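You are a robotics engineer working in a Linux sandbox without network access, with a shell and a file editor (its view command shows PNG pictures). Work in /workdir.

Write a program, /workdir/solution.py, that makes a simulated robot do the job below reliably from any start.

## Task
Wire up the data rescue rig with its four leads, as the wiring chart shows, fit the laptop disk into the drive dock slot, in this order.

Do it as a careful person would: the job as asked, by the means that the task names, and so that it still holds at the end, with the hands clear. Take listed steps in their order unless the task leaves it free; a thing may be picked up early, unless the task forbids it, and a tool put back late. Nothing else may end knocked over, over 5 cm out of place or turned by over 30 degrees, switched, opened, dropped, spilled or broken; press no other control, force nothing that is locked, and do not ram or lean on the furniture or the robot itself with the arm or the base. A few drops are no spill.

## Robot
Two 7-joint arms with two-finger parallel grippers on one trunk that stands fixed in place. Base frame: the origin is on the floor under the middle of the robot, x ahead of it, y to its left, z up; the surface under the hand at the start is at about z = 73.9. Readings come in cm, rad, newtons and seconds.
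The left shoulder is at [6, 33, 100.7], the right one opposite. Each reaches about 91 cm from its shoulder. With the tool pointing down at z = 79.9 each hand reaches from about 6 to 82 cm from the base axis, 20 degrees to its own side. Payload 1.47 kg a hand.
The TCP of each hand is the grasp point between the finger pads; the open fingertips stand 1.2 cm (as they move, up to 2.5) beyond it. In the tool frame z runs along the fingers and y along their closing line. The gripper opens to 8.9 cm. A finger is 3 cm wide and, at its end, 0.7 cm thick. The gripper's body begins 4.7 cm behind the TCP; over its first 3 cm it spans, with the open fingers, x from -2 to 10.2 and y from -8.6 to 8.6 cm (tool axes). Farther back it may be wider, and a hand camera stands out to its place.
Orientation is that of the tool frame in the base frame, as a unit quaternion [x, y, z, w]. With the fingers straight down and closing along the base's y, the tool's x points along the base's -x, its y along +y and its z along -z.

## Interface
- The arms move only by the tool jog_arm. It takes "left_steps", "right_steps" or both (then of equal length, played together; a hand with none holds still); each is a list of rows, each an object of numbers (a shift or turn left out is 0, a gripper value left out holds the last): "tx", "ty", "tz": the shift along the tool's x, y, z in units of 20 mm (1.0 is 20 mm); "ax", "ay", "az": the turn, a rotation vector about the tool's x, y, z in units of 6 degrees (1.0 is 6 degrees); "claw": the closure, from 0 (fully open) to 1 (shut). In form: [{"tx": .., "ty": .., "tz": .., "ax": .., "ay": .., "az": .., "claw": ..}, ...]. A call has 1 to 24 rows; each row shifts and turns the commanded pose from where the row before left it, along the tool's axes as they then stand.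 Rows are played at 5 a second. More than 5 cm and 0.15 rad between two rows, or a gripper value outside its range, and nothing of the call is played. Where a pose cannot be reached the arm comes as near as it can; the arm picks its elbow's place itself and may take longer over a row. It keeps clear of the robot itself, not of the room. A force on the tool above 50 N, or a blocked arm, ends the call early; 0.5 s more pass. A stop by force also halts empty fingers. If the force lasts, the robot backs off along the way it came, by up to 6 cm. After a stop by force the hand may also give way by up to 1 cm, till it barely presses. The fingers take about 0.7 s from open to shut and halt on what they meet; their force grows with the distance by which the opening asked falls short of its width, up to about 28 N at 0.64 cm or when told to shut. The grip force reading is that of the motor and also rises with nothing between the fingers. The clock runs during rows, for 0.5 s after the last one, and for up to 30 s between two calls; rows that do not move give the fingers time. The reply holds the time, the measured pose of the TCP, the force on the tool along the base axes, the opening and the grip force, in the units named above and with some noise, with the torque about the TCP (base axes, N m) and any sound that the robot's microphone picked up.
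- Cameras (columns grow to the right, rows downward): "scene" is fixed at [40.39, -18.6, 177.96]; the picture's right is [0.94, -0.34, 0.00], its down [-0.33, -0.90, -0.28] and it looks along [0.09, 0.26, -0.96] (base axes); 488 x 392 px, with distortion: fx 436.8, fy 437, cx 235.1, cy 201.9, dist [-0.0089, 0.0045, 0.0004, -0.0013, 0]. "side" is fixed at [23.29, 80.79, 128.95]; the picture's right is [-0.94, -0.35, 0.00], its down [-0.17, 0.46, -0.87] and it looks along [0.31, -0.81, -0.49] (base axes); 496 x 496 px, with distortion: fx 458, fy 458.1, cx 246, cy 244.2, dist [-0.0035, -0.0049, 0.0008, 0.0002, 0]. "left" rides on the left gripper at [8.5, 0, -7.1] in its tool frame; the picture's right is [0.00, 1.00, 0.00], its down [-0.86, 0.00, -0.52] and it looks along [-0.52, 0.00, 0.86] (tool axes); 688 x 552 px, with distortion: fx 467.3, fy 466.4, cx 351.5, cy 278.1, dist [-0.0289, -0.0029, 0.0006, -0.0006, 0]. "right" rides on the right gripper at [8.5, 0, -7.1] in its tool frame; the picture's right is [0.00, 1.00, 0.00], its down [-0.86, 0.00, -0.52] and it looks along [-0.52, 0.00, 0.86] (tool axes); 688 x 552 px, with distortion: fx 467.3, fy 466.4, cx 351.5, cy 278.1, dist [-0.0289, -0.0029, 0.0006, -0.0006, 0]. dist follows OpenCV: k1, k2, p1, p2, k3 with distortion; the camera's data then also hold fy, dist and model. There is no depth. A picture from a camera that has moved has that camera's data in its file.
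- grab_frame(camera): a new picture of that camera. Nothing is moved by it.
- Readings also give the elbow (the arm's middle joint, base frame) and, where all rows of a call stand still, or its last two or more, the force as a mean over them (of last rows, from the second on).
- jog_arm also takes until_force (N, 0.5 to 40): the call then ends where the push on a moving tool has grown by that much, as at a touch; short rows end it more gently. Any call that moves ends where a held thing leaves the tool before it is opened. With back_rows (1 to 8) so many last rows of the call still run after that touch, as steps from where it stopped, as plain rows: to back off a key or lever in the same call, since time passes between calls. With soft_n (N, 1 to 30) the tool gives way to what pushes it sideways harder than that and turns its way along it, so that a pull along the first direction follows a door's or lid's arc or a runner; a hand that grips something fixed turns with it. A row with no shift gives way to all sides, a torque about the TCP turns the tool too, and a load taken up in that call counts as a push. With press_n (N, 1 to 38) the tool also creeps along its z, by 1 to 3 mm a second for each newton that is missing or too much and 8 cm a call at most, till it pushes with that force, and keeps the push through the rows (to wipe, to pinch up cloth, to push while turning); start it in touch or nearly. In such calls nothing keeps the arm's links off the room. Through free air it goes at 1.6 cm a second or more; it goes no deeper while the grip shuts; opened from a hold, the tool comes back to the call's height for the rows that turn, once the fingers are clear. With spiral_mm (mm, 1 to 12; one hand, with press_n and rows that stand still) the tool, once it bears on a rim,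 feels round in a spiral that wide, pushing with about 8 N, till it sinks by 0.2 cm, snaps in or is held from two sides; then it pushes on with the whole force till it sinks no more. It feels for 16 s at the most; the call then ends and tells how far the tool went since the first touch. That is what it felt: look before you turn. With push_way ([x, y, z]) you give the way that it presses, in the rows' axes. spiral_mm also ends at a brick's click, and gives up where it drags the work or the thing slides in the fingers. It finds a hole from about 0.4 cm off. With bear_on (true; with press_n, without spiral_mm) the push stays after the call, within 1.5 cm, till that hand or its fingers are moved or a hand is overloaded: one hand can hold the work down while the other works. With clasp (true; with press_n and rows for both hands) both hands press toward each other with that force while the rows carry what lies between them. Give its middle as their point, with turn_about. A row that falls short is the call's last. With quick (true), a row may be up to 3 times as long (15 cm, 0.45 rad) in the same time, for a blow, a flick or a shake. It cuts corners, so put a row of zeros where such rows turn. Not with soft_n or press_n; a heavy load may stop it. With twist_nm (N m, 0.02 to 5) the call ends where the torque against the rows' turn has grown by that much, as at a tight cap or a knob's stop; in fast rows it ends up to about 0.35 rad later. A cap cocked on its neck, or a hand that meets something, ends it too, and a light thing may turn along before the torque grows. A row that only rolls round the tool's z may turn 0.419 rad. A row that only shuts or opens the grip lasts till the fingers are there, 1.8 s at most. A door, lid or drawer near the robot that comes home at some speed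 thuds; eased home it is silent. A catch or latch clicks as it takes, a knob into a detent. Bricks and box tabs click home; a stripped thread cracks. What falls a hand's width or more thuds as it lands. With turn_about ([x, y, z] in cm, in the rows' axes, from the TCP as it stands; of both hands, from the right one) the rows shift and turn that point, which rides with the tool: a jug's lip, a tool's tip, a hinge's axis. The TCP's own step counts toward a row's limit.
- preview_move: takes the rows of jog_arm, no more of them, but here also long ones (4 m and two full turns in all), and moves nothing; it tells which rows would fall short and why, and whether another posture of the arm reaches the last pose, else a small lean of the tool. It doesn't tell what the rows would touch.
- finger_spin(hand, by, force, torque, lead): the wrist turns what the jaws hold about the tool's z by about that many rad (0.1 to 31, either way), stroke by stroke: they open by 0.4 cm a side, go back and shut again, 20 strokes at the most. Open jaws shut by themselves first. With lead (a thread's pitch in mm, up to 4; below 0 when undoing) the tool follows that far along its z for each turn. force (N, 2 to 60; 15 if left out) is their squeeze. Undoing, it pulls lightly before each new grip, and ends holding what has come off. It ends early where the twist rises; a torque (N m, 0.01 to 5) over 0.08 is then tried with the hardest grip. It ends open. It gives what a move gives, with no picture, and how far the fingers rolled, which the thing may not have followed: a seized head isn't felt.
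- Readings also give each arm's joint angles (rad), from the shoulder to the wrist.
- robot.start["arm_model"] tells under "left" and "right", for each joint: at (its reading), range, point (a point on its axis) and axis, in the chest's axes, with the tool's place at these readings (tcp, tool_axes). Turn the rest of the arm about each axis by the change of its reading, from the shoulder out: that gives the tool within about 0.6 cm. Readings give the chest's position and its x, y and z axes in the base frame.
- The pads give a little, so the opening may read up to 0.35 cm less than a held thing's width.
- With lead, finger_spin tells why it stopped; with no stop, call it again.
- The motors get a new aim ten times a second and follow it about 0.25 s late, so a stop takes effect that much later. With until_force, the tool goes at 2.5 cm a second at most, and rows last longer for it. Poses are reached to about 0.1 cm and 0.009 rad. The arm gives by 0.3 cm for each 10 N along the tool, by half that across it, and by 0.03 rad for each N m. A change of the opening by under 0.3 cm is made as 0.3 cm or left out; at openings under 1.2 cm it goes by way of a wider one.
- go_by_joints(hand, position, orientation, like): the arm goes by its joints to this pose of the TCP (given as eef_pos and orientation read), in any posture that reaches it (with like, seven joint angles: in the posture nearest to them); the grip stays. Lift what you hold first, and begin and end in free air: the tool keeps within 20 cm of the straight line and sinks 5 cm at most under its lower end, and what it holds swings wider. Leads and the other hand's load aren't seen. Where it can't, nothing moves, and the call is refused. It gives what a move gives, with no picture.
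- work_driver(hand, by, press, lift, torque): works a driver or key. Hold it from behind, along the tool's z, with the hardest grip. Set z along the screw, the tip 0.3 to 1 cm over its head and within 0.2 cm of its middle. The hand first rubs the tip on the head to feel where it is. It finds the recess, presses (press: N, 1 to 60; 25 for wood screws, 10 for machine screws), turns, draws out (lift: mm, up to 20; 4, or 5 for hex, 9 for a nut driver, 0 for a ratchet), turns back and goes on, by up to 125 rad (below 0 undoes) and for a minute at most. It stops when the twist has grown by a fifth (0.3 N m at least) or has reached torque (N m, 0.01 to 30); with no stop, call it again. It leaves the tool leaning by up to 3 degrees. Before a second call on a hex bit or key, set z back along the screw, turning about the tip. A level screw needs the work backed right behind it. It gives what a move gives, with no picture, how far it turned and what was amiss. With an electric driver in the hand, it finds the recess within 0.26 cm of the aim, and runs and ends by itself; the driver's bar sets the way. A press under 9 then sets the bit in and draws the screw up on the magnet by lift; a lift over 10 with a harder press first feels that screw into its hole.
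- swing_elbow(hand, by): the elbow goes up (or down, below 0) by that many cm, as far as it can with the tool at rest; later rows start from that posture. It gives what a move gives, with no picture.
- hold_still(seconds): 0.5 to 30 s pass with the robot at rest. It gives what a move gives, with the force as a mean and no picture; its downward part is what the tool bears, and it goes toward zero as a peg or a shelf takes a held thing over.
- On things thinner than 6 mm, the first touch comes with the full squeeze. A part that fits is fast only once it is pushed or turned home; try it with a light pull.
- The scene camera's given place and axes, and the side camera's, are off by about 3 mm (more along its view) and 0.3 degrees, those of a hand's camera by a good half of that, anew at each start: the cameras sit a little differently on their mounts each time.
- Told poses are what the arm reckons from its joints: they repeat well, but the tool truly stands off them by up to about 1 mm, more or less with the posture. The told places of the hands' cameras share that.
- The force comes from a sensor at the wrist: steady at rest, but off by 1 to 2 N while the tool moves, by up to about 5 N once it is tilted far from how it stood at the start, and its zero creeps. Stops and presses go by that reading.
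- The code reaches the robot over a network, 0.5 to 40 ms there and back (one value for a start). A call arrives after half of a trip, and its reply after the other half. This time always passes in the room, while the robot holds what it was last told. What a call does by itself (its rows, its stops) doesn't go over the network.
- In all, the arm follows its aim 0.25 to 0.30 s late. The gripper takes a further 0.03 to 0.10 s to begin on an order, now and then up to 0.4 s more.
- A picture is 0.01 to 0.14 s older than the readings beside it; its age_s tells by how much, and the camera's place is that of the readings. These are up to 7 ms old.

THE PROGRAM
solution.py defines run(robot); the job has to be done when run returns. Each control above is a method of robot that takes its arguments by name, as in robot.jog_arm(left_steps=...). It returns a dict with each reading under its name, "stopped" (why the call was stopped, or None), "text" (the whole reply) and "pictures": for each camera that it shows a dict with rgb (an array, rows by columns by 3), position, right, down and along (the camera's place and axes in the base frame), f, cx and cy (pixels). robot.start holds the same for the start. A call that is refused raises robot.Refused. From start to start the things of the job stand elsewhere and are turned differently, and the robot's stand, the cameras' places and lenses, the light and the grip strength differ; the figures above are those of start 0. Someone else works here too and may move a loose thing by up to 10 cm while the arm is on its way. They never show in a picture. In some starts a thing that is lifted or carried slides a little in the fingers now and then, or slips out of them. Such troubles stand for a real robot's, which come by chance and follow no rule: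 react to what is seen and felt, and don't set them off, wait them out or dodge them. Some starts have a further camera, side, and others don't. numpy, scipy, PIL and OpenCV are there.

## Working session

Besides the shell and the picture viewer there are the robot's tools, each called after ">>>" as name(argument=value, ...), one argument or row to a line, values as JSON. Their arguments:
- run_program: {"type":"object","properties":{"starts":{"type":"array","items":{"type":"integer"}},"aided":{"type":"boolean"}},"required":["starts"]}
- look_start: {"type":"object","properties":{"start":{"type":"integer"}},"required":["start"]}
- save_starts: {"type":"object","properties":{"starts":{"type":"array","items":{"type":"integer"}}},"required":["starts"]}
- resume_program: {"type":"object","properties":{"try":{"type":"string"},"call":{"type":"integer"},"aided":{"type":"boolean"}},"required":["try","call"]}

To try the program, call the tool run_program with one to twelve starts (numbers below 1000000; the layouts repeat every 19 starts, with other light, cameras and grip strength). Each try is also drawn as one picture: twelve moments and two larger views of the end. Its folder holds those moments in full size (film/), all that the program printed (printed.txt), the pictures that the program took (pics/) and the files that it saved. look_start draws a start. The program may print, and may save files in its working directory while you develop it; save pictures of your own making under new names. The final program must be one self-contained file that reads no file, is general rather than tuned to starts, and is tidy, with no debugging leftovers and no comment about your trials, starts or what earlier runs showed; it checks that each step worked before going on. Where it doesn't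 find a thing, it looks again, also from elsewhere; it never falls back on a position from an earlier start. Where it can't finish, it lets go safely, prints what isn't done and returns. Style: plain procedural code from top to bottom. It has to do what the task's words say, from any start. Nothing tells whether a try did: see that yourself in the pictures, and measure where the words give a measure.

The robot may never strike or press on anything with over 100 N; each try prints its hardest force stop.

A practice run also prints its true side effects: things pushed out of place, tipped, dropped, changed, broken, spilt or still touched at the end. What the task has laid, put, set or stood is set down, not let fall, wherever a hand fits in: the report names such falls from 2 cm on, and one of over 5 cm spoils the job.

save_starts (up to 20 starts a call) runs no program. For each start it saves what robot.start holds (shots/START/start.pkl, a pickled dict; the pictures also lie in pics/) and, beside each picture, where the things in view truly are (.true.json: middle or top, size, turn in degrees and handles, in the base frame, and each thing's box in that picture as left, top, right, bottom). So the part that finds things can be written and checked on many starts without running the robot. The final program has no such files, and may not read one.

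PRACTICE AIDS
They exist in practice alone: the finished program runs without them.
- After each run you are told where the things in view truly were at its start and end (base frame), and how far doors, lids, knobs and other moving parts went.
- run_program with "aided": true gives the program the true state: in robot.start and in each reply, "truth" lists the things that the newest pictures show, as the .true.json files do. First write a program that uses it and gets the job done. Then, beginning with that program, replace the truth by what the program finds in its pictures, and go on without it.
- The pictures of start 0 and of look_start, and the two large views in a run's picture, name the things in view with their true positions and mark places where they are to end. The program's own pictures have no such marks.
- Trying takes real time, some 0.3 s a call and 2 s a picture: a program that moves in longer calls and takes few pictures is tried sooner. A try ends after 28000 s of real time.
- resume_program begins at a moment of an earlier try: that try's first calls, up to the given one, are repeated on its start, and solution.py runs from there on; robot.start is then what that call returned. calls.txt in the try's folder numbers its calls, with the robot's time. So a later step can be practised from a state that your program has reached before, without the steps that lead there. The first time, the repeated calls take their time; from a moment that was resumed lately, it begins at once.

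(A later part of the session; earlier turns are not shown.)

```bash
cd /workdir && ls && wc -l src/*.py && cat src/p0_facts.py src/p3_arms.py
```

```text
ba.pkl
ba.py
build.py
debug.py
dev.py
kin.py
lib0.py
lib1.py
mock.py
mont.py
pics
planes.pkl
pr.sh
pv.py
rp.py
runs
shots
show.py
sm.py
sol.py
sol_old.py
solution.py
src
src_011
src_012
start0
sweep.py
t1.py
t10.py
t11.py
t12.py
t2.py
t3.py
t4.py
t5.py
t6.py
t7.py
t8.py
t9.py
t_arm.py
t_disk.py
t_disk2.py
t_lay.py
t_mount.py
t_mount2.py
t_plugs.py
t_print.py
v
x_disk.py
  190 src/p0_facts.py
  305 src/p1_vision.py
  215 src/p2_find.py
  327 src/p3_arms.py
  134 src/p4_survey.py
  170 src/p5_plan.py
  302 src/p6_leads.py
  129 src/p7_disk.py
 1772 total
"""Wire up the data rescue rig with its four leads, then fit the laptop disk into the dock.

Lengths are in cm, forces in N, and poses are 4 x 4 matrices in the base frame.
A device's frame lies on the table under the middle of its front, x pointing into it.
A plug's frame lies in the middle of its shoulder, x along the metal tip.
The disk's frame lies in the middle of its contact edge, z up, the label facing -x.
"""
from collections import Counter
from functools import lru_cache
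from itertools import product
from types import SimpleNamespace

import cv2
import numpy as np
from PIL import Image, ImageDraw, ImageFont
from scipy.ndimage import map_coordinates
from scipy.spatial.transform import Rotation

# ----------------------------------------------------------------------------------------
# The things of the job
# ----------------------------------------------------------------------------------------

# The wiring chart: each lead and the two sockets that it joins.
CHART = {
    "red": (("POWER UNIT", "12 V OUT"), ("DRIVE DOCK", "12 V IN")),
    "blue": (("DRIVE DOCK", "DATA"), ("RESCUE COMPUTER", "SOURCE")),
    "yellow": (("RESCUE COMPUTER", "NETWORK"), ("BACKUP SERVER", "NETWORK")),
    "black": (("RESCUE COMPUTER", "VIDEO"), ("SMALL MONITOR", "VIDEO")),
}

# A plug's body (width, thickness), the length of its tip, and its socket's rim (width, height).
PLUGS = {
    "red": SimpleNamespace(width=1.2, thick=1.2, tip=1.0, rim=(0.72, 0.72)),
    "blue": SimpleNamespace(width=1.7, thick=1.0, tip=0.9, rim=(1.41, 0.66)),
    "yellow": SimpleNamespace(width=1.6, thick=1.4, tip=1.3, rim=(1.38, 1.01)),
    "black": SimpleNamespace(width=2.1, thick=1.1, tip=0.9, rim=(1.61, 0.66)),
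}
BODY_LENGTH = 3.0
RELIEF_LENGTH = 1.0
SOCKET_HEIGHT = 4.5

# For a device: how far to the right of the dock to look for it first, its case (depth, width,
# height) and the size of its printed name. For each of its sockets: its place to the right of
# the middle, its kind of plug and the size of its printed label.
DEVICES = {
    "POWER UNIT": SimpleNamespace(right=-14, case=(10.5, 9.8, 7.5), name=(7.86, 0.84), sockets={
        "12 V OUT": (0.0, "red", (4.22, 0.67))}),
    "DRIVE DOCK": SimpleNamespace(right=0, case=(8.5, 11.8, 7.5), name=(7.68, 0.84), sockets={
        "12 V IN": (-2.8, "red", (3.18, 0.67)),
        "DATA": (2.8, "blue", (2.52, 0.67))}),
    "RESCUE COMPUTER": SimpleNamespace(right=21, case=(14.5, 21.6, 8.1), name=(12.46, 0.84), sockets={
        "SOURCE": (-7.8, "blue", (4.04, 0.67)),
        "KEYBOARD": (-2.6, "blue", (4.44, 0.56)),
        "VIDEO": (2.6, "black", (2.96, 0.67)),
        "NETWORK": (7.8, "yellow", (4.42, 0.62))}),
    "BACKUP SERVER": SimpleNamespace(right=40, case=(15.0, 9.8, 10.2), name=(8.12, 0.68), sockets={
        "NETWORK": (0.0, "yellow", (4.42, 0.62))}),
    "SMALL MONITOR": SimpleNamespace(right=55, case=(10.5, 12.8, 7.5), name=(10.44, 0.84), sockets={
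        "VIDEO": (0.0, "black", (2.96, 0.67))}),
}
NAME_HEIGHT = 1.36
LABEL_HEIGHT = 6.27
SCREEN = ((7.0, 10.0), (-16.5, 6.5), (7.0, 23.5))

# The disk (thickness, width, height), its label's lines (text, height, size), and the floor
# of the dock's slot in the dock's frame.
DISK = (0.95, 7.0, 10.0)
DISK_LABEL = (("Skerrytek", 8.14, (4.41, 0.88)), ("500 GB", 6.92, (4.2, 0.95)),
              ("Ticket 44", 5.69, (4.9, 0.96)), ("Copy all files", 4.46, (4.87, 0.87)))
DISK_BOX = ((-0.5, 0.5), (-3.5, 3.5), (0.0, 10.0))
STAND = (((-3.0, 3.0), (-4.8, 4.8), (-0.7, -0.2)), ((-1.6, 1.6), (-4.5, 4.5), (-0.7, 2.1)))
SLOT_FLOOR = (5.4, 0.0, 4.4)

FULL_OPENING = 8.9
EMPTY = 0.1
UP = np.array([0.0, 0.0, 1.0])

# What is known of the robot and the room; run() fills it in.
job = SimpleNamespace()


class Trouble(Exception):
    """A step did not work out."""


# ----------------------------------------------------------------------------------------
# Geometry
# ----------------------------------------------------------------------------------------

def turn_matrix(vector):
    return cv2.Rodrigues(np.asarray(vector, float))[0]


def turn_vector(matrix):
    return Rotation.from_matrix(matrix[:3, :3]).as_rotvec()


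def frame(place=(0, 0, 0), yaw=0.0, pitch=0.0, roll=0.0):
    """The pose at a place, turned by yaw, pitch and roll in degrees."""
    pose = np.eye(4)
    pose[:3, :3] = Rotation.from_euler("ZYX", [yaw, pitch, roll], degrees=True).as_matrix()
    pose[:3, 3] = place
    return pose


def inverse(pose):
    return np.linalg.inv(pose)


def place_of(pose):
    return pose[:3, 3].copy()


def yaw_of(pose):
    return np.degrees(np.arctan2(pose[1, 0], pose[0, 0]))


def wrapped(degrees):
    return (degrees + 180) % 360 - 180


def shifted(pose, by):
    """The pose moved by a vector of the base frame."""
    pose = pose.copy()
    pose[:3, 3] += by
    return pose


def nudged(pose, change):
    """The pose moved by a shift and a turn vector in its own axes."""
    step = np.eye(4)
    step[:3, 3] = change[:3]
    step[:3, :3] = turn_matrix(change[3:])
    return pose @ step


def difference(pose, other):
    """The change that nudges one pose into the other."""
    step = inverse(pose) @ other
    return np.r_[step[:3, 3], turn_vector(step)]


def distance(pose, other):
    return np.linalg.norm(pose[:3, 3] - other[:3, 3])


def poses_between(start, end, step):
    """Evenly spaced poses on the straight way from one pose to another, without the first."""
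    change = difference(start, end)
    count = int(np.linalg.norm(change * [1, 1, 1, 5, 5, 5]) / step) + 1
    return [nudged(start, change * (index + 1) / count) for index in range(count)]


def placed(pose, points):
    return np.asarray(points, float) @ pose[:3, :3].T + pose[:3, 3]


def corners(xs, ys, zs):
    return np.array([(x, y, z) for x in xs for y in ys for z in zs], float)


def improve(change, residuals, slack, outlier=np.inf):
    """One robust Gauss-Newton step on a pose change whose parts have the spreads slack."""
    slack = np.asarray(slack, float)
    free = np.flatnonzero(slack)
    now = residuals(change)
    steps = np.diag([0.02] * 3 + [0.004] * 3)[free]
    slopes = np.array([(residuals(change + step) - now) / step.sum() for step in steps])
    weighted = slopes / (1 + (now / outlier) ** 2)
    change = change.copy()
    change[free] -= np.linalg.solve(weighted @ slopes.T + np.diag(slack[free] ** -2.0),
                                    weighted @ now + change[free] / slack[free] ** 2)
    return change


def finger_reach(opening):
    """How far the fingertips stand beyond the TCP; the fingers swing on links of 5.5 cm."""
    return np.sqrt(5.5 ** 2 - (opening / 2 - 0.9) ** 2) - 3.02


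def finger_blocks(opening):
    """Boxes (x, y and z ranges in the tool frame) round both fingers and their links."""
    end, inner = finger_reach(opening), opening / 2
    return [((-half, half), (side * inner, side * (inner + thick)), (end - far, end - near))
            for half, thick, near, far in ((1.6, 0.65, 0.0, 2.0), (0.8, 1.3, 0.45, 3.8),
                                           (1.7, 0.8, 1.6, 3.8), (1.9, 2.9, 3.6, 6.0),
                                           (1.9, 4.4, 5.0, 9.0))
            for side in (-1, 1)]


# ----------------------------------------------------------------------------------------
# The arms' postures
# ----------------------------------------------------------------------------------------

AWKWARD = 3.5


def tool_pose(place, yaw=0.0, tilt=0.0):
    """Fingers down and the camera looking along the yaw; tilt swings the fingertips forward."""
    return frame(place, yaw, pitch=180 - tilt)


def make_hand(name, start):
    """An arm's chain of joints in the base frame, and the told pose of its camera on the tool."""
    model = start["arm_model"][name]
    chest = frame(start["chest position"])
    chest[:3, :3] = Rotation.from_matrix(np.transpose(start["chest axes"])).as_matrix()
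    end = frame(model["tcp"])
    end[:3, :3] = Rotation.from_matrix(np.transpose(model["tool_axes"])).as_matrix()
    axes = np.array(model["axis"]) @ chest[:3, :3].T
    hand = SimpleNamespace(
        name=name, side=1 if name == "left" else -1, at=np.array(model["at"]),
        limits=np.transpose(model["range"]), points=placed(chest, model["point"]),
        axes=axes / np.linalg.norm(axes, axis=1, keepdims=True), end=chest @ end,
        mount=np.eye(4), parked=False, load=None)
    hand.aim = tool_of(hand)
    hand.camera = inverse(hand.aim) @ make_view(start["pictures"][name]).pose
    return hand


def tool_of(hand):
    pose = frame(job.reading[hand.name + "_eef_pos"])
    pose[:3, :3] = Rotation.from_quat(job.reading[hand.name + "_orientation"]).as_matrix()
    return pose


def joints_of(hand):
    return np.array(job.reading[hand.name + "_joint angles"], float)


def roll_sign(hand):
    return 1 if joints_of(hand)[6] > 0 else -1


def force_on(hand):
    return np.array(job.reading[hand.name + "_ft_force"], float)


def opening_of(hand):
    return job.reading[hand.name + "_grip_width"]


def forward(hand, joints):
    """The tool's pose, and a point and the axis of every joint, at these joint angles."""
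    moved, points, axes = np.eye(4), [], []
    for point, axis, angle in zip(hand.points, hand.axes, joints - hand.at):
        points.append(placed(moved, point))
        axes.append(moved[:3, :3] @ axis)
        hinge = np.eye(4)
        hinge[:3, :3] = turn_matrix(axis * angle)
        hinge[:3, 3] = point - hinge[:3, :3] @ point
        moved = moved @ hinge
    return moved @ hand.end, np.array(points), np.array(axes)


def swivel_of(points):
    """How far the elbow is swung to the left about the line from shoulder to wrist."""
    (x, y, z), elbow = points[4] - points[0], points[3] - points[0]
    left = np.array([-y, x, 0]) * np.sqrt(x * x + y * y + z * z)
    return np.arctan2(elbow @ left, elbow @ [-x * z, -y * z, x * x + y * y])


def solve_joints(hand, pose, joints, swivel=None):
    """Joint angles near the given ones that reach a pose, with that swivel if given, or None."""
    for _ in range(30):
        now, points, axes = forward(hand, joints)
        error = np.r_[(pose[:3, 3] - now[:3, 3]) / 30, turn_vector(pose[:3, :3] @ now[:3, :3].T)]
        slopes = np.vstack([np.cross(axes, now[:3, 3] - points).T / 30, axes.T])
        if swivel is not None:
            row, swung = np.zeros(7), swivel_of(points)
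            for joint in range(4):
                trial = points.copy()
                trial[joint:] += 1e-4 * np.cross(axes[joint], points[joint:] - points[joint])
                row[joint] = (swivel_of(trial) - swung) / 1e-4
            error, slopes = np.r_[error, swivel - swung], np.vstack([slopes, row])
        if np.abs(error).max() < 5e-4:
            return joints
        step = slopes.T @ np.linalg.solve(slopes @ slopes.T + 1e-5 * np.eye(len(error)), error)
        joints = joints + step * min(1, 0.5 / np.abs(step).max())
    return None


def postures(hand, pose):
    """The postures (cost, joints) that reach a pose, the best first.

    The shoulder gives each place of the elbow in two ways, one of them wound half a turn round.
    """
    found = []
    x, y, _ = place_of(pose) - hand.points[0]
    upright = solve_joints(hand, pose, np.array(
        [-hand.side * np.arctan2(y, x), 0.4, 0, 2.1, 0, 0.7,
         hand.side * (np.radians(yaw_of(pose)) - np.arctan2(y, x))]), 0.0)
    for swivels in (range(0, 49, 12), range(-12, -49, -12)):
        joints = upright
        for swivel in swivels:
            if joints is not None:
                joints = solve_joints(hand, pose, joints, np.radians(swivel))
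            if joints is None:
                break
            room = elbow_room(hand, joints)
            for twin in (joints, joints * [1, -1, 1, 1, 1, 1, 1] + [np.pi, 0, np.pi, 0, 0, 0, 0]):
                twin = np.radians(wrapped(np.degrees(twin)))
                margin, bend = joint_margin(hand, twin), twin[3]
                cost = ((swivel / 40) ** 2 + 8 * max(0.35 - margin, 0) + 20 * max(0.15 - margin, 0)
                        + 2 * max(1 - bend, 0) + 10 * max(0.5 - bend, 0) + max(4 - room, 0)
                        + 0.2 * max(-hand.side * pose[1, 3] - 8, 0) + 0.2 * (np.cos(twin[2]) < 0))
                if margin > 0.04 and bend > 0.25 and room > 0:
                    found.append((cost, twin))
    return sorted(found, key=lambda posture: posture[0])


def reach_costs(hand, pose):
    """How awkward a pose is at best, for each sign of the wrist's roll that reaches it.

    The roll's stop lies where the camera faces the shoulder, so what is held cannot be
    taken from one sign to the other. Swinging the elbow moves the stop out of the way.
    """
    return {np.sign(joints[6]): cost for cost, joints in reversed(postures(hand, pose))}


def joint_margin(hand, joints):
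    return np.minimum(joints - hand.limits[0], hand.limits[1] - joints).min()


def elbow_room(hand, joints):
    """How much nearer the elbow may come to the wall at the monitor's end of the bench."""
    elbow = forward(hand, joints)[1][3]
    room = elbow[1] - job.hands["right"].points[0, 1] + 8
    monitor = job.devices.get("SMALL MONITOR")
    return room if monitor is None else max(room, placed(inverse(monitor), elbow)[1] + 14)


# ----------------------------------------------------------------------------------------
# Moving
# ----------------------------------------------------------------------------------------

CRUISE_HEIGHT = 16.0


def jog(hand, goal, step=2.0, **options):
    """Move the tool straight to a near pose in steps of that length; tell if it was stopped."""
    start, change = hand.aim, difference(hand.aim, goal)
    count = int(max(np.linalg.norm(change[:3]) / step, np.linalg.norm(change[3:]) / 0.12)) + 1
    count = min(count, 24)
    rows = []
    for index in range(count):
        shift = turn_matrix(change[3:] * index / count).T @ change[:3] / count / 2
        turn = np.degrees(change[3:]) / count / 6
        rows.append(dict(zip(("tx", "ty", "tz", "ax", "ay", "az"), map(float, (*shift, *turn)))))
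    job.reading = job.robot.jog_arm(**{hand.name + "_steps": rows}, **options)
    now, stopped = tool_of(hand), bool(job.reading["stopped"])
    hand.aim = goal
    if stopped and "until_force" in options:
        way = place_of(goal) - place_of(start)
        short = (place_of(goal) - place_of(now)) @ way / (way @ way + 1e-9)
        hand.aim = shifted(goal, -short * way)
    elif stopped or distance(now, goal) > 0.5 + 0.1 * np.linalg.norm(force_on(hand)):
        print("  jog short", job.reading["stopped"], place_of(now) - place_of(goal))  #D
        hand.aim = now
    return stopped


def settle(hand, goal):
    """Bring the tool to a near pose as exactly as the arm allows."""
    jog(hand, goal, step=0.8)
    for _ in range(2):
        error = place_of(goal) - place_of(tool_of(hand))
        if not 0.04 < np.abs(error[1:]).max() < 0.4:
            break
        jog(hand, shifted(hand.aim, 0.8 * error))


def set_opening(hand, opening):
    claw = float(np.clip(1 - opening / FULL_OPENING, 0, 1))
    if opening == 0 or abs(opening - opening_of(hand)) > 0.15:
        job.reading = job.robot.jog_arm(**{hand.name + "_steps": [{"claw": claw}]})


def waypoints(hand, start, end, stray, depth=4):
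    """Stops (pose, joints) up to the end, between which moves by joints stay nearly straight.

    Gives None where there are no such stops.
    """
    off = 0.0
    for part in (0.25, 0.75, 0.5):
        joints = start[1] + part * (end[1] - start[1])
        passed = forward(hand, joints)[0]
        wanted = nudged(start[0], part * difference(start[0], end[0]))
        if abs(start[1][6] - end[1][6]) > 2:
            wanted[:3, :3] = passed[:3, :3]
        off = max(off, distance(passed, wanted) + 4 * np.linalg.norm(difference(passed, wanted)[3:]))
    if off < stray:
        return [end]
    joints = solve_joints(hand, wanted, joints) if depth else None
    if joints is None or joint_margin(hand, joints) < 0.02:
        return None
    first = waypoints(hand, start, (wanted, joints), stray, depth - 1)
    second = first and waypoints(hand, (wanted, joints), end, stray, depth - 1)
    return second and first + second


def balk(hand, reason):
    """The trouble of an arm that cannot go on; later plans favour the other arm or posture."""
    job.balks[hand.name, roll_sign(hand)] += 2
    return Trouble("the %s arm %s" % (hand.name, reason))


def follow(hand, stops):
    """Move by joints from stop to stop; tell if the robot took all those moves."""
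    for pose, joints in stops:
        try:
            job.reading = job.robot.go_by_joints(
                hand=hand.name, position=place_of(pose).tolist(), like=joints.tolist(),
                orientation=Rotation.from_matrix(pose[:3, :3]).as_quat().tolist())
        except job.robot.Refused:
            print("  REFUSED", joints_of(hand), joints)  #D
            return False
        hand.aim = pose
        if np.abs(joints_of(hand) - joints).max() > 0.5: print("  posture", joints, joints_of(hand))  #D
        if job.reading["stopped"] or distance(tool_of(hand), pose) > 1.0:
            hand.aim = tool_of(hand)
            print("  stop", job.reading["stopped"], place_of(pose), place_of(hand.aim), force_on(hand))  #D
            raise Trouble("the %s arm was held up on its way" % hand.name)
    return True


def travel(hand, goal, sign=None, stray=0.8):
    """Move the tool nearly straight to a pose, in the best posture with that sign of roll."""
    sign, start = sign or roll_sign(hand), (tool_of(hand), joints_of(hand))
    routes = (waypoints(hand, start, (goal, joints), stray)
              for _, joints in postures(hand, goal) if np.sign(joints[6]) == sign)
    stops = next(filter(None, routes), None)
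    if not (stops and follow(hand, stops)):
        print("  by jog", joints_of(hand), place_of(goal))  #D
        jog(hand, goal)
        if np.abs(difference(tool_of(hand), goal) * [1, 1, 1, 10, 10, 10]).max() > 1:
            raise balk(hand, "cannot reach a pose")


def rise(hand):
    """Take an empty hand up until it is above everything on the table, and unwind its shoulder."""
    lack = job.table + CRUISE_HEIGHT - hand.aim[2, 3]
    if lack > 1:
        goal = shifted(hand.aim, UP * lack)
        if roll_sign(hand) not in reach_costs(hand, goal):
            goal = shifted(goal, (hand.points[0] - place_of(goal)) * (0.1, 0.1, 0))
        travel(hand, goal)
    if np.cos(joints_of(hand)[2]) < 0:
        upper_arm_upright = np.array([0.4, 0, 0, 1.7, 0, 1.44, 2.2 * roll_sign(hand)])
        travel(hand, forward(hand, upper_arm_upright)[0], stray=3.0)


def rest_pose(hand, sign):
    """A pose in free air in front of the hand's own shoulder, clear of the other arm's work."""
    place = np.r_[hand.points[0, :2] + (25, 3 * hand.side), job.table + 27]
    return tool_pose(place, (7 - 35 * sign) * hand.side)


def park(hand):
    if not hand.parked:
        rise(hand)
        travel(hand, rest_pose(hand, roll_sign(hand)), stray=3.0)
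        hand.parked = True


def fly(hand, goal, sign=None):
    """Take an empty hand over everything to a pose, with the other hand out of the way."""
    costs, now = reach_costs(hand, goal), roll_sign(hand)
    if not costs:
        raise balk(hand, "cannot reach a pose")
    sign = sign or min(costs, key=lambda one: costs[one] + 2 * (one != now))
    for other in job.hands.values():
        if other is not hand:
            park(other)
    hand.parked = False
    rise(hand)
    if sign != now:
        travel(hand, rest_pose(hand, now), stray=3.0)
        travel(hand, rest_pose(hand, sign), sign, stray=3.0)
    lack = job.table + CRUISE_HEIGHT - goal[2, 3]
    if lack > 1:
        travel(hand, goal @ frame((0, 0, lack / goal[2, 2])), stray=2.0)
    travel(hand, goal, stray=0.8 if lack > 1 else 2.0)


def hand_view(hand, picture):
    """A view of a hand's camera, with the hand's own fingers masked."""
    view = make_view(picture, hand.mount)
    view.tool = view.pose @ inverse(hand.camera @ hand.mount)
    for block in finger_blocks(opening_of(hand)):
        blank_out(view, view.open, placed(view.tool, corners(*block)))
    return view


def look(hand):
    return hand_view(hand, job.robot.grab_frame(camera=hand.name)["pictures"][hand.name])


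def look_at(target, yaw, tilt, span, hands=None):
    """A view of a place from that far, by the hand that gets there most easily, or None."""
    def effort(hand):
        return np.linalg.norm(target - hand.points[0]) + 12 * hand.parked

    for hand in sorted(hands or job.hands.values(), key=effort):
        tool = tool_pose((0, 0, 0), yaw, tilt)
        tool = shifted(tool, target - placed(tool @ hand.camera, (0, 0, span)))
        if any(cost < AWKWARD for cost, _ in postures(hand, tool)):
            try:
                fly(hand, tool)
            except Trouble as trouble:
                print("Note:", trouble)
                continue
            set_opening(hand, FULL_OPENING)
            return look(hand)
    return None
```

```bash
cd /workdir && cat src/p5_plan.py src/p6_leads.py
```

```text
# ----------------------------------------------------------------------------------------
# Planning
# ----------------------------------------------------------------------------------------

HOVER = 6.0
LANE_WIDTH = 3.3


def solid_points():
    """Points over the tops of the things that a hand must not touch."""
    points = []
    for pose, (xs, ys, zs) in solid_things():
        grid = [np.linspace(*ends, int((ends[1] - ends[0]) / 0.6) + 2) for ends in (xs, ys)]
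        points.append(placed(pose, corners(*grid, zs[1:])))
    return np.vstack(points)


def lead_points(plug, colours=CHART):
    """Points of the leads that were seen round a plug; fitted cables hang in the air."""
    view = plug.sight[0]
    mask = table_mask(view)
    for block in plug_blocks(plug.colour):
        blank_out(view, mask, placed(plug.pose, corners(*block)), rim=6)
    eye, points = place_of(view.pose), []
    for colour in colours:
        rows, columns = np.nonzero((lead_mask(view, colour) * mask)[::3, ::3])
        rays = np.c_[3 * columns, 3 * rows, np.ones(len(rows))] @ inverse(view.lens).T
        rays = rays @ view.pose[:3, :3].T
        rays /= rays[:, 2:]
        spots = eye + rays * (job.table + 0.4 - eye[2])
        if open_sockets(colour):
            points.append(spots)
        if len(open_sockets(colour)) < 2:
            for _ in range(4):
                height = np.interp(on_rig(spots)[:, 0], (-17, -6), (0.4, SOCKET_HEIGHT))
                spots = eye + rays * (job.table + height - eye[2])[:, None]
            points.append(spots)
    return np.vstack(points)


def hand_blocks(opening):
    """Boxes round the fingers, the gripper's body and its camera, and what the fingers hold."""
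    return finger_blocks(opening) + [
        ((-1.6, 1.6), (-opening / 2, opening / 2), (0, finger_reach(opening))),
        ((-3.2, 3.2), (-4.5, 4.5), (-12, -4.4)), ((6.6, 11.4), (-2.0, 2.0), (-12, -6.1)),
        ((-5.4, 6.6), (-2.5, 2.5), (-12, -8.0))]


def gaps(tool, blocks, points):
    """How far each near point stays from a hand that comes in along its fingers."""
    near = points[np.linalg.norm(points - place_of(tool), axis=1) < 20]
    local, gap = placed(inverse(tool), near), np.full(len(near) + 1, 9.0)
    for block in blocks:
        low, high = np.sort(block, axis=1).T
        low[2] = -np.inf
        outside = np.maximum(np.maximum(low - local, local - high), 0)
        gap[1:] = np.minimum(gap[1:], np.linalg.norm(outside, axis=1))
    return gap


def grasp_pose(pose, opening, back, tilt, turn=0):
    """The tool's pose with the fingertips just off the table, so far behind a plug's shoulder."""
    tool = tool_pose((0, 0, 0), yaw_of(pose) + turn, tilt)
    lowest = min(placed(tool, plate)[:, 2].min() for plate in finger_plates(opening))
    grip = placed(tool, (0, 0, finger_reach(opening) - 0.4))
    return shifted(tool, np.r_[(placed(pose, (-back, 0, 0)) - grip)[:2], job.table + 0.15 - lowest])


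def grasps(plug, home):
    """Ways to take hold of a plug, the best first. Only a square one will do for plugging in."""
    solids, clutter, width, found = solid_points(), lead_points(plug), PLUGS[plug.colour].width, []
    near = solids[np.linalg.norm(solids - place_of(plug.pose), axis=1) < 22]
    for back, tilt, turn, spare in product((2.0, 2.5, 1.2, 3.2, 0.2, 4.9, 6.2),
                                           (0, 10, 22, 35, -10, -22, -35, -48), (0, 180), (1.5, 0.7)):
        tool = grasp_pose(plug.pose, width + spare, back, tilt, turn)
        blocks = hand_blocks(width + spare)
        square = back in (2.0, 2.5) and abs(tilt) <= 10
        if square and home is not None:
            square = gaps(home @ inverse(plug.pose) @ tool, hand_blocks(width), solids).min() > 0.1
        cost = (abs(back - 2) * 0.5 + abs(tilt) / 12 + turn / 50 + 0.3 * (spare < 1)
                + (4 + 3 * job.shifts[plug.colour]) * (not square)
                + 4 * job.misses[plug.colour, back])
        room = gaps(tool, blocks, near).min()
        if room > 0.15:
            caught = np.count_nonzero(gaps(tool, blocks, clutter) < 0.1)
            found.append(SimpleNamespace(
                tool=tool, opening=width + spare, square=square, back=back,
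                style=(back, tilt, turn, spare, int(caught), round(float(room), 1)),  #D
                cost=cost + 2 * max(0.8 - room, 0) + min(caught, 6) * 1.2 + caught / 12))
    return sorted(found, key=lambda grasp: grasp.cost)


def arm_for(poses):
    """The (cost, hand, sign of roll) that reaches all these tool poses best, or None."""
    choices = []
    for hand in job.hands.values():
        costs = {sign: 0.7 * hand.parked + 0.5 * (sign != roll_sign(hand)) for sign in (-1, 1)}
        for pose in poses:
            options = reach_costs(hand, pose) if costs else {}
            costs = {sign: costs[sign] + options[sign] * 3 / len(poses) for sign in costs
                     if options.get(sign, np.inf) < AWKWARD}
        choices += [(cost + job.balks[hand.name, sign], hand, sign) for sign, cost in costs.items()]
    return min(choices, key=lambda choice: choice[0], default=None)


def plan_grasp(plug, home, spot):
    """The best grasp and arm that take a plug home or, failing that, to a free spot."""
    best = None
    for grasp in grasps(plug, home)[:120]:
        if best and grasp.cost > best.cost:
            break
        for goal, detour in ((home if grasp.square else None, 0), (spot, 6 * grasp.square)):
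            if goal is None:
                continue
            ends = [goal @ frame((ahead, 0, 0)) @ inverse(plug.pose) @ grasp.tool
                    for ahead in ((0, -6) if goal is home else (0,))]
            arm = arm_for([grasp.tool, grasp.tool @ frame((0, 0, -HOVER))] + ends)
            if arm:
                grasp.cost += arm[0] + detour * (home is not None)
                grasp.hand, grasp.sign, grasp.square = arm[1], arm[2], goal is home
                best = grasp if not best or grasp.cost < best.cost else best
                break
    if not best:
        raise Trouble("no hand can get at a %s plug" % plug.colour)
    return best


def free_spot(plug, banned):
    """A pose near a plug's own where it would lie clear of everything, and out of a banned band."""
    others = [colour for colour in CHART if colour != plug.colour]
    things = np.vstack([solid_points(), lead_points(plug, others)])
    now, best = on_rig(place_of(plug.pose)), None
    mates = [on_rig(place_of(mate.pose)) for mate in plug.mates]
    for ahead, aside in product((-6, -8, -10, -13, -16), now[1] + np.arange(-18, 19)):
        spot = job.rig @ frame((ahead, aside, PLUGS[plug.colour].thick / 2))
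        room = gaps(grasp_pose(spot, 3.4, 2.0, 0), hand_blocks(3.4), things).min()
        lane = min([abs(lane_of(socket) - aside) for socket in job.fitted] + [9])
        cost = (np.hypot(ahead - now[0], aside - now[1]) / 3 + abs(ahead + 8) / 4
                + 8 * max(1.3 - room, 0) + 3 * max(5 - lane, 0)
                + np.interp(max(banned[0] - aside, aside - banned[1]), (0, 1, 4), (30, 5, 0))
                + sum(3 * max(4.5 - (aside - y) * np.sign(now[1] - y), 0) for _, y, _ in mates))
        if not best or cost < best[0]:
            best = cost, spot
    return best[1]


def next_move(todo):
    """The next plug to move, its socket (None to clear it away), and the band it has to leave.

    The sockets to do come as (colour, socket), from right to left. A fitted cable hangs over
    the table in front of its sockets, so the plugs that lie there are cleared away first.
    """
    colour, socket = todo[0]
    loose = {one: find_plugs(one) for one in dict(todo[:3])}
    plugs, lane = loose.pop(colour), lane_of(socket)
    if not plugs:
        raise Trouble("no loose %s plug was found" % colour)
    second = dict(todo[1:2]).get(colour)
    if len(plugs) == 2 and on_rig(plug_middle(plugs[0].pose))[1] < lane + LANE_WIDTH:
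        return plugs[0], second, (-np.inf, lane + LANE_WIDTH)
    edges = [lane_of(one) + side * LANE_WIDTH for one in CHART[colour] for side in (-1, 1)
             if one in (socket, second, *job.fitted)] + [on_rig(plug_middle(plugs[-1].pose))[1]]
    for other in sum(loose.values(), []):
        ahead, aside, _ = on_rig(plug_middle(other.pose))
        if (ahead > -22 and min(edges) < aside < max(edges)
                and job.shifts[other.colour] + job.failures[colour] < 4):
            return other, None, (min(edges), max(edges))
    return plugs[-1], socket, (np.inf, np.inf)


# ----------------------------------------------------------------------------------------
# Wiring
# ----------------------------------------------------------------------------------------

def look_again(hand, plug):
    """The plug as the hand's camera now shows it; a stiff cable may hold its tail up."""
    view = look(hand)
    near = [one for one in plugs_in(view, plug.colour, [plug.pose])
            if distance(one.pose, plug.pose) < 2.5]
    if not near:
        raise Trouble("a %s plug is no longer where it was" % plug.colour)
    again = min(near, key=lambda one: distance(one.pose, plug.pose))
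    again.mates = plug.mates
    pose, share = fit_outline(again.sight, *plug_shape(plug.colour), again.pose,
                              [0.5, 0.5, 0.3, 0, 0.2, 0.2])
    print("  again", difference(plug.pose, again.pose)[[0, 1, 5]] * [1, 1, 57], round(float(again.sureness), 2), "free", (difference(again.pose, pose) * [1, 1, 1, 57, 57, 57])[[0, 2, 4]], round(share, 2))  #D
    if share > 0.8 and not -0.07 < pose[2, 0] < 0.18:
        lowest = min(placed(pose, corners(*block))[:, 2].min() for block in plug_blocks(plug.colour))
        ray = place_of(pose) - place_of(view.pose)
        again.pose = shifted(pose, ray * (job.table - lowest) / ray[2])
    return again


def hover_over(plug, home, spot):
    """Bring a hand over a plug. Gives the plug as seen from there, and the grasp for it."""
    grasp = plan_grasp(plug, home, spot)
    for _ in range(3):
        hand, hover = grasp.hand, grasp.tool @ frame((0, 0, -HOVER))
        rise(hand)
        set_opening(hand, grasp.opening)
        fly(hand, hover, grasp.sign)
        plug = look_again(hand, plug)
        grasp = plan_grasp(plug, home, spot)
        change = difference(hover, grasp.tool @ frame((0, 0, -HOVER)))
        if (grasp.hand is hand and grasp.sign == roll_sign(hand)
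                and np.abs(change * [1, 1, 1, 8, 8, 8]).max() < 1):
            break
    else:
        fly(grasp.hand, grasp.tool @ frame((0, 0, -HOVER)), grasp.sign)
    return plug, grasp


def pick_plug(plug, socket, banned):
    """Take hold of a plug. Gives the hand, and whether the grip will do for plugging it in."""
    spot = free_spot(plug, banned)
    plug, grasp = hover_over(plug, socket and socket_pose(socket), spot)
    hand = grasp.hand
    job.misses[plug.colour, grasp.back] += 1
    print("  grasp", hand.name, grasp.sign, grasp.style, grasp.square, round(grasp.cost, 1))  #D
    set_opening(hand, grasp.opening)
    at_rest = force_on(hand)
    if jog(hand, grasp.tool @ frame((0, 0, -1.9)), step=0.5, until_force=5):
        raise Trouble("the hand met something above a %s plug" % plug.colour)
    if distance(look_again(hand, plug).pose, plug.pose) > 0.7:
        raise Trouble("a %s plug moved under the hand" % plug.colour)
    if not jog(hand, grasp.tool @ frame((0, 0, -0.3)), step=0.2, until_force=4):
        jog(hand, grasp.tool @ frame((0, 0, 0.6)), step=0.1, until_force=3)
    above = tool_of(hand)[2, 3] + 0.15 - grasp.tool[2, 3]
    if above > 0.7:
        raise Trouble("the fingers came down on something at a %s plug" % plug.colour)
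    jog(hand, shifted(grasp.tool, UP * above))
    set_opening(hand, 0)
    excess = opening_of(hand) - PLUGS[plug.colour].width
    print("  gripped above %.2f excess %.2f" % (above, excess), job.reading[hand.name + "_grasp_force"])  #D
    if opening_of(hand) < EMPTY:
        raise Trouble("the fingers missed a %s plug" % plug.colour)
    hold = inverse(shifted(grasp.tool, place_of(tool_of(hand)) - place_of(grasp.tool))) @ plug.pose
    hold[1, 3] = (inverse(grasp.tool) @ plug.pose)[1, 3]
    hand.load = SimpleNamespace(colour=plug.colour, hold=hold, width=opening_of(hand), spot=spot,
                                at_rest=at_rest)
    hand.load.seen = held_plug(hand, look(hand))
    return hand, grasp.square and abs(excess) < 0.13


def held_plug(hand, view):
    """The pixel at which a view shows the middle of the held plug."""
    load = hand.load
    sight = view, colour_layer(view, load.colour), np.ones_like(view.open)
    pose, share = fit_outline(sight, *plug_shape(load.colour), view.tool @ load.hold,
                              [0.5, 0.05, 0.5, 0, 0.2, 0.02], reaches=(24, 16, 10, 6, 4, 3))
    print("  held", (difference(view.tool @ load.hold, pose) * [1, 1, 1, 57, 57, 57])[[0, 2, 4]], round(share, 2), project(view, plug_middle(pose)))  #D
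    return project(view, plug_middle(pose))


def check_grip(hand):
    if opening_of(hand) < hand.load.width - 0.2:
        raise Trouble("something slipped from the %s hand" % hand.name)


def check_hold(hand):
    """Make sure that the held plug has not slid in the fingers. Gives the view that shows it."""
    check_grip(hand)
    view = look(hand)
    if np.linalg.norm(held_plug(hand, view) - hand.load.seen) > 10:
        raise Trouble("a %s plug slid in the fingers" % hand.load.colour)
    return view


def carry(hand, goal, lift):
    """Carry the held plug over a pose, at least so high above the table and clear of everything."""
    start, end, solids = hand.aim, goal @ inverse(hand.load.hold), solid_points()
    body = np.vstack([placed(hand.load.hold, corners(*block))
                      for block in plug_blocks(hand.load.colour)])
    blocks = hand_blocks(opening_of(hand)) + [np.transpose([body.min(0), body.max(0)])]
    for height in np.arange(min(lift, 13), 14):
        up, over = (shifted(pose, UP * (job.table + height - (pose @ hand.load.hold)[2, 3]))
                    for pose in (start, end))
        rooms = [gaps(pose, blocks, solids).min() for pose in [up] + poses_between(up, over, 0.8)]
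        if min(rooms) > min(0.8, 0.9 * rooms[0], 0.9 * rooms[-1]):
            break
    if height > lift: print("  carry at", height)  #D
    for pose in poses_between(start, up, 2.8) + poses_between(up, over, 3.5):
        before = hand.aim
        travel(hand, pose, stray=0.4)
        check_grip(hand)
        if np.linalg.norm(force_on(hand) - hand.load.at_rest) > 3: print("  pull", force_on(hand) - hand.load.at_rest)  #D
        if np.linalg.norm(force_on(hand) - hand.load.at_rest) > 6:
            jog(hand, before)
            hand.load.spot = None
            raise Trouble("the %s lead is caught" % hand.load.colour)


def put_down(hand):
    """Lower what the hand holds until it rests on something, and let go of it."""
    for height, step, force in ((0.9, 0.5, 9), (0.2, 0.15, 4)):
        lowest = min(placed(hand.aim, plate)[:, 2].min()
                     for plate in finger_plates(opening_of(hand)))
        drop = lowest - job.table - height
        if drop > 0 and jog(hand, shifted(hand.aim, -UP * drop), step=step, until_force=force):
            if height > 0.5: print("  put down early", hand.aim[2, 3] - job.table, force_on(hand))  #D
            break
    let_go(hand)


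def let_go(hand):
    """Open the fingers a little and draw the hand back along them."""
    set_opening(hand, min(max(opening_of(hand), 1.2) + 0.9, FULL_OPENING))
    hand.load = None
    jog(hand, hand.aim @ frame((0, 0, -4)), step=1.5)


def ease_off(hand):
    """Take the strain off a hand that presses on something."""
    jog(hand, shifted(hand.aim, place_of(tool_of(hand)) - place_of(hand.aim)), step=0.5)


def push_in(hand, home, way, limit):
    """Push on towards the tool's home pose, giving way sideways, until the plug snaps in.

    Yields how far short of home the tool is and how hard it pushes, and None for the snap.
    """
    at_rest, step = force_on(hand), 0.4 * way
    for _ in range(20):
        stopped = jog(hand, shifted(hand.aim, step), step=0.2)
        load = force_on(hand) - at_rest
        push, lack = -load @ way, (place_of(home) - place_of(tool_of(hand))) @ way
        print("%.2f:%.0f" % (lack, push), end=" ")  #D
        if "snap" in job.reading["text"]:
            jog(hand, shifted(hand.aim, 0.15 * way))
            print("snap", load)  #D
            yield None
        yield lack, push
        if stopped or push > limit or lack < -0.3:
            print("end", load)  #D
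            return
        step = (0.3 if push < limit - 9 else 0.15) * way + 0.04 * (load + push * way)


def start_plug(hand, home, way):
    """Push the held plug from just outside its socket; it ends "home", "started" or "blocked"."""
    tip = PLUGS[hand.load.colour].tip
    settle(hand, shifted(home, -way * (tip + 0.3)))
    touch, limit = None, min(1.05 * job.reading[hand.name + "_grasp_force"], 36)
    for state in push_in(hand, home, way, limit):
        if state is None:
            return "home"
        lack, push = state
        touch = touch or (state if push > 2 else None)
        if touch and push > touch[1] + 9 and lack > max(touch[0] - 0.08, 0.6):
            return "blocked"
    return "started" if touch and lack < touch[0] - 0.15 else "blocked"


def press_home(hand, goal):
    """Press on the back of a started plug, with a finger each side of its cable."""
    plug, way = PLUGS[hand.load.colour], goal[:3, 0]
    set_opening(hand, plug.width + 0.9)
    hand.load = None
    home = tool_pose(placed(goal, (-BODY_LENGTH - 1.55, 0, finger_reach(0.8) - 1.1)),
                     yaw_of(hand.aim) + 180)
    jog(hand, shifted(hand.aim, -way * (plug.tip + 2.5)), step=1.0)
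    settle(hand, shifted(home, -way * (plug.tip + 0.2)))
    set_opening(hand, 0.8)
    done = any(state is None or (state[0] < 0.1 and state[1] > 35)
               for state in push_in(hand, home, way, 41))
    jog(hand, shifted(home, -way * plug.tip), step=0.5)
    return done


def plug_in(hand, socket):
    """Carry the held plug to its socket and push it in; tell if it went fully home."""
    load, device = hand.load, job.devices[socket[0]]
    goal, tip = socket_pose(socket), PLUGS[load.colour].tip
    carry(hand, goal @ frame((-tip - 5, 0, 0)), 5.4)
    travel(hand, goal @ frame((-tip - 1.3, 0, 0)) @ inverse(load.hold))
    view = check_hold(hand)
    for block in plug_blocks(load.colour):
        blank_out(view, view.open, placed(view.tool @ load.hold, corners(*block)), rim=1)
    seen, score = fit_print(view, socket_print(socket), device, [0.3, 0.3, 0, 0, 0, 0],
                            widths=(3.5, 2.0, 1.0))
    print("  socket", difference(device, seen)[:2], round(score, 2))  #D
    if score > 0.65:
        goal = seen @ inverse(device) @ goal
    way = goal[:3, 0]
    for aside, up in ((0, 0.04), (0, 0.2), (0, -0.13), (0.15, 0), (-0.15, 0), (0, 0.36), (0, -0.3)):
        home = goal @ frame((0, aside, up)) @ inverse(load.hold)
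        outcome = start_plug(hand, home, way)
        if outcome != "blocked":
            break
        print("blocked", force_on(hand))  #D
        jog(hand, shifted(home, -way * (tip + 0.3)), step=0.5)
        check_hold(hand)
    else:
        raise Trouble("the %s plug did not go into %s" % (load.colour, " ".join(socket)))
    ease_off(hand)
    job.fitted[socket] = load.colour
    done = outcome == "home" or press_home(hand, goal)
    let_go(hand)
    return done


def lay_aside(hand):
    """Put the held plug down on its free spot, or else right where the hand is."""
    load = hand.load
    load.width = opening_of(hand)
    job.shifts[load.colour] += 1
    ahead, _, height = on_rig(place_of(hand.aim @ load.hold))
    if height > 3 and ahead > -4:
        jog(hand, shifted(hand.aim, job.rig[:3, 0] * (-4 - ahead)), step=1.0)
    try:
        if opening_of(hand) >= EMPTY and load.spot is not None:
            carry(hand, load.spot, max(2.2, height))
    except Trouble as trouble:
        print("Note:", trouble)
    if opening_of(hand) >= EMPTY:
        put_down(hand)
    hand.load = None


def move_plug(todo):
    """Make the next move with a plug. Gives the socket in which it stopped short, if any."""
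    try:
        plug, socket, banned = next_move(todo)
        print(round(job.reading["clock"]), "MOVE", plug.colour, socket)  #D
        hand, square = pick_plug(plug, socket, banned)
        if not square:
            lay_aside(hand)
        elif not plug_in(hand, socket):
            return socket
        job.misses.clear()
    except Trouble as trouble:
        print("Note:", trouble)
        job.failures[todo[0][0]] += 1
        for hand in job.hands.values():
            if hand.load:
                lay_aside(hand)
    job.views = []
    return None


def empty_sockets():
    """The sockets of the chart whose rim can be seen, so that no plug is in them."""
    empty = []
    for name, device in job.devices.items():
        view = look_at_front(device)
        for socket in job.fitted if view else ():
            if socket[0] == name:
                score = fit_print(view, socket_print(socket), device, [0.3, 0.3, 0, 0, 0, 0],
                                  widths=(2.0, 1.0))[1]
                print(" %.2f" % score, end="")  #D
                empty += [socket] * int(score > 0.58)
    return empty


def wire_up():
    """Fit all the leads as the chart shows, and see that none has come out again."""
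    for _ in range(40):
        if not any(map(open_sockets, CHART)):
            for socket in empty_sockets():
                job.failures[job.fitted.pop(socket)] += 1
        todo = sorted(((colour, socket) for colour in CHART for socket in open_sockets(colour)),
                      key=lambda entry: (job.failures[entry[0]] // 5, lane_of(entry[1])))
        if not todo:
            return
        if job.failures[todo[0][0]] >= 10:
            break
        stuck = move_plug(todo)
        if stuck:
            raise Trouble("the %s plug stopped short in %s" % (job.fitted.pop(stuck), " ".join(stuck)))
    raise Trouble("too many attempts at the leads failed")
```

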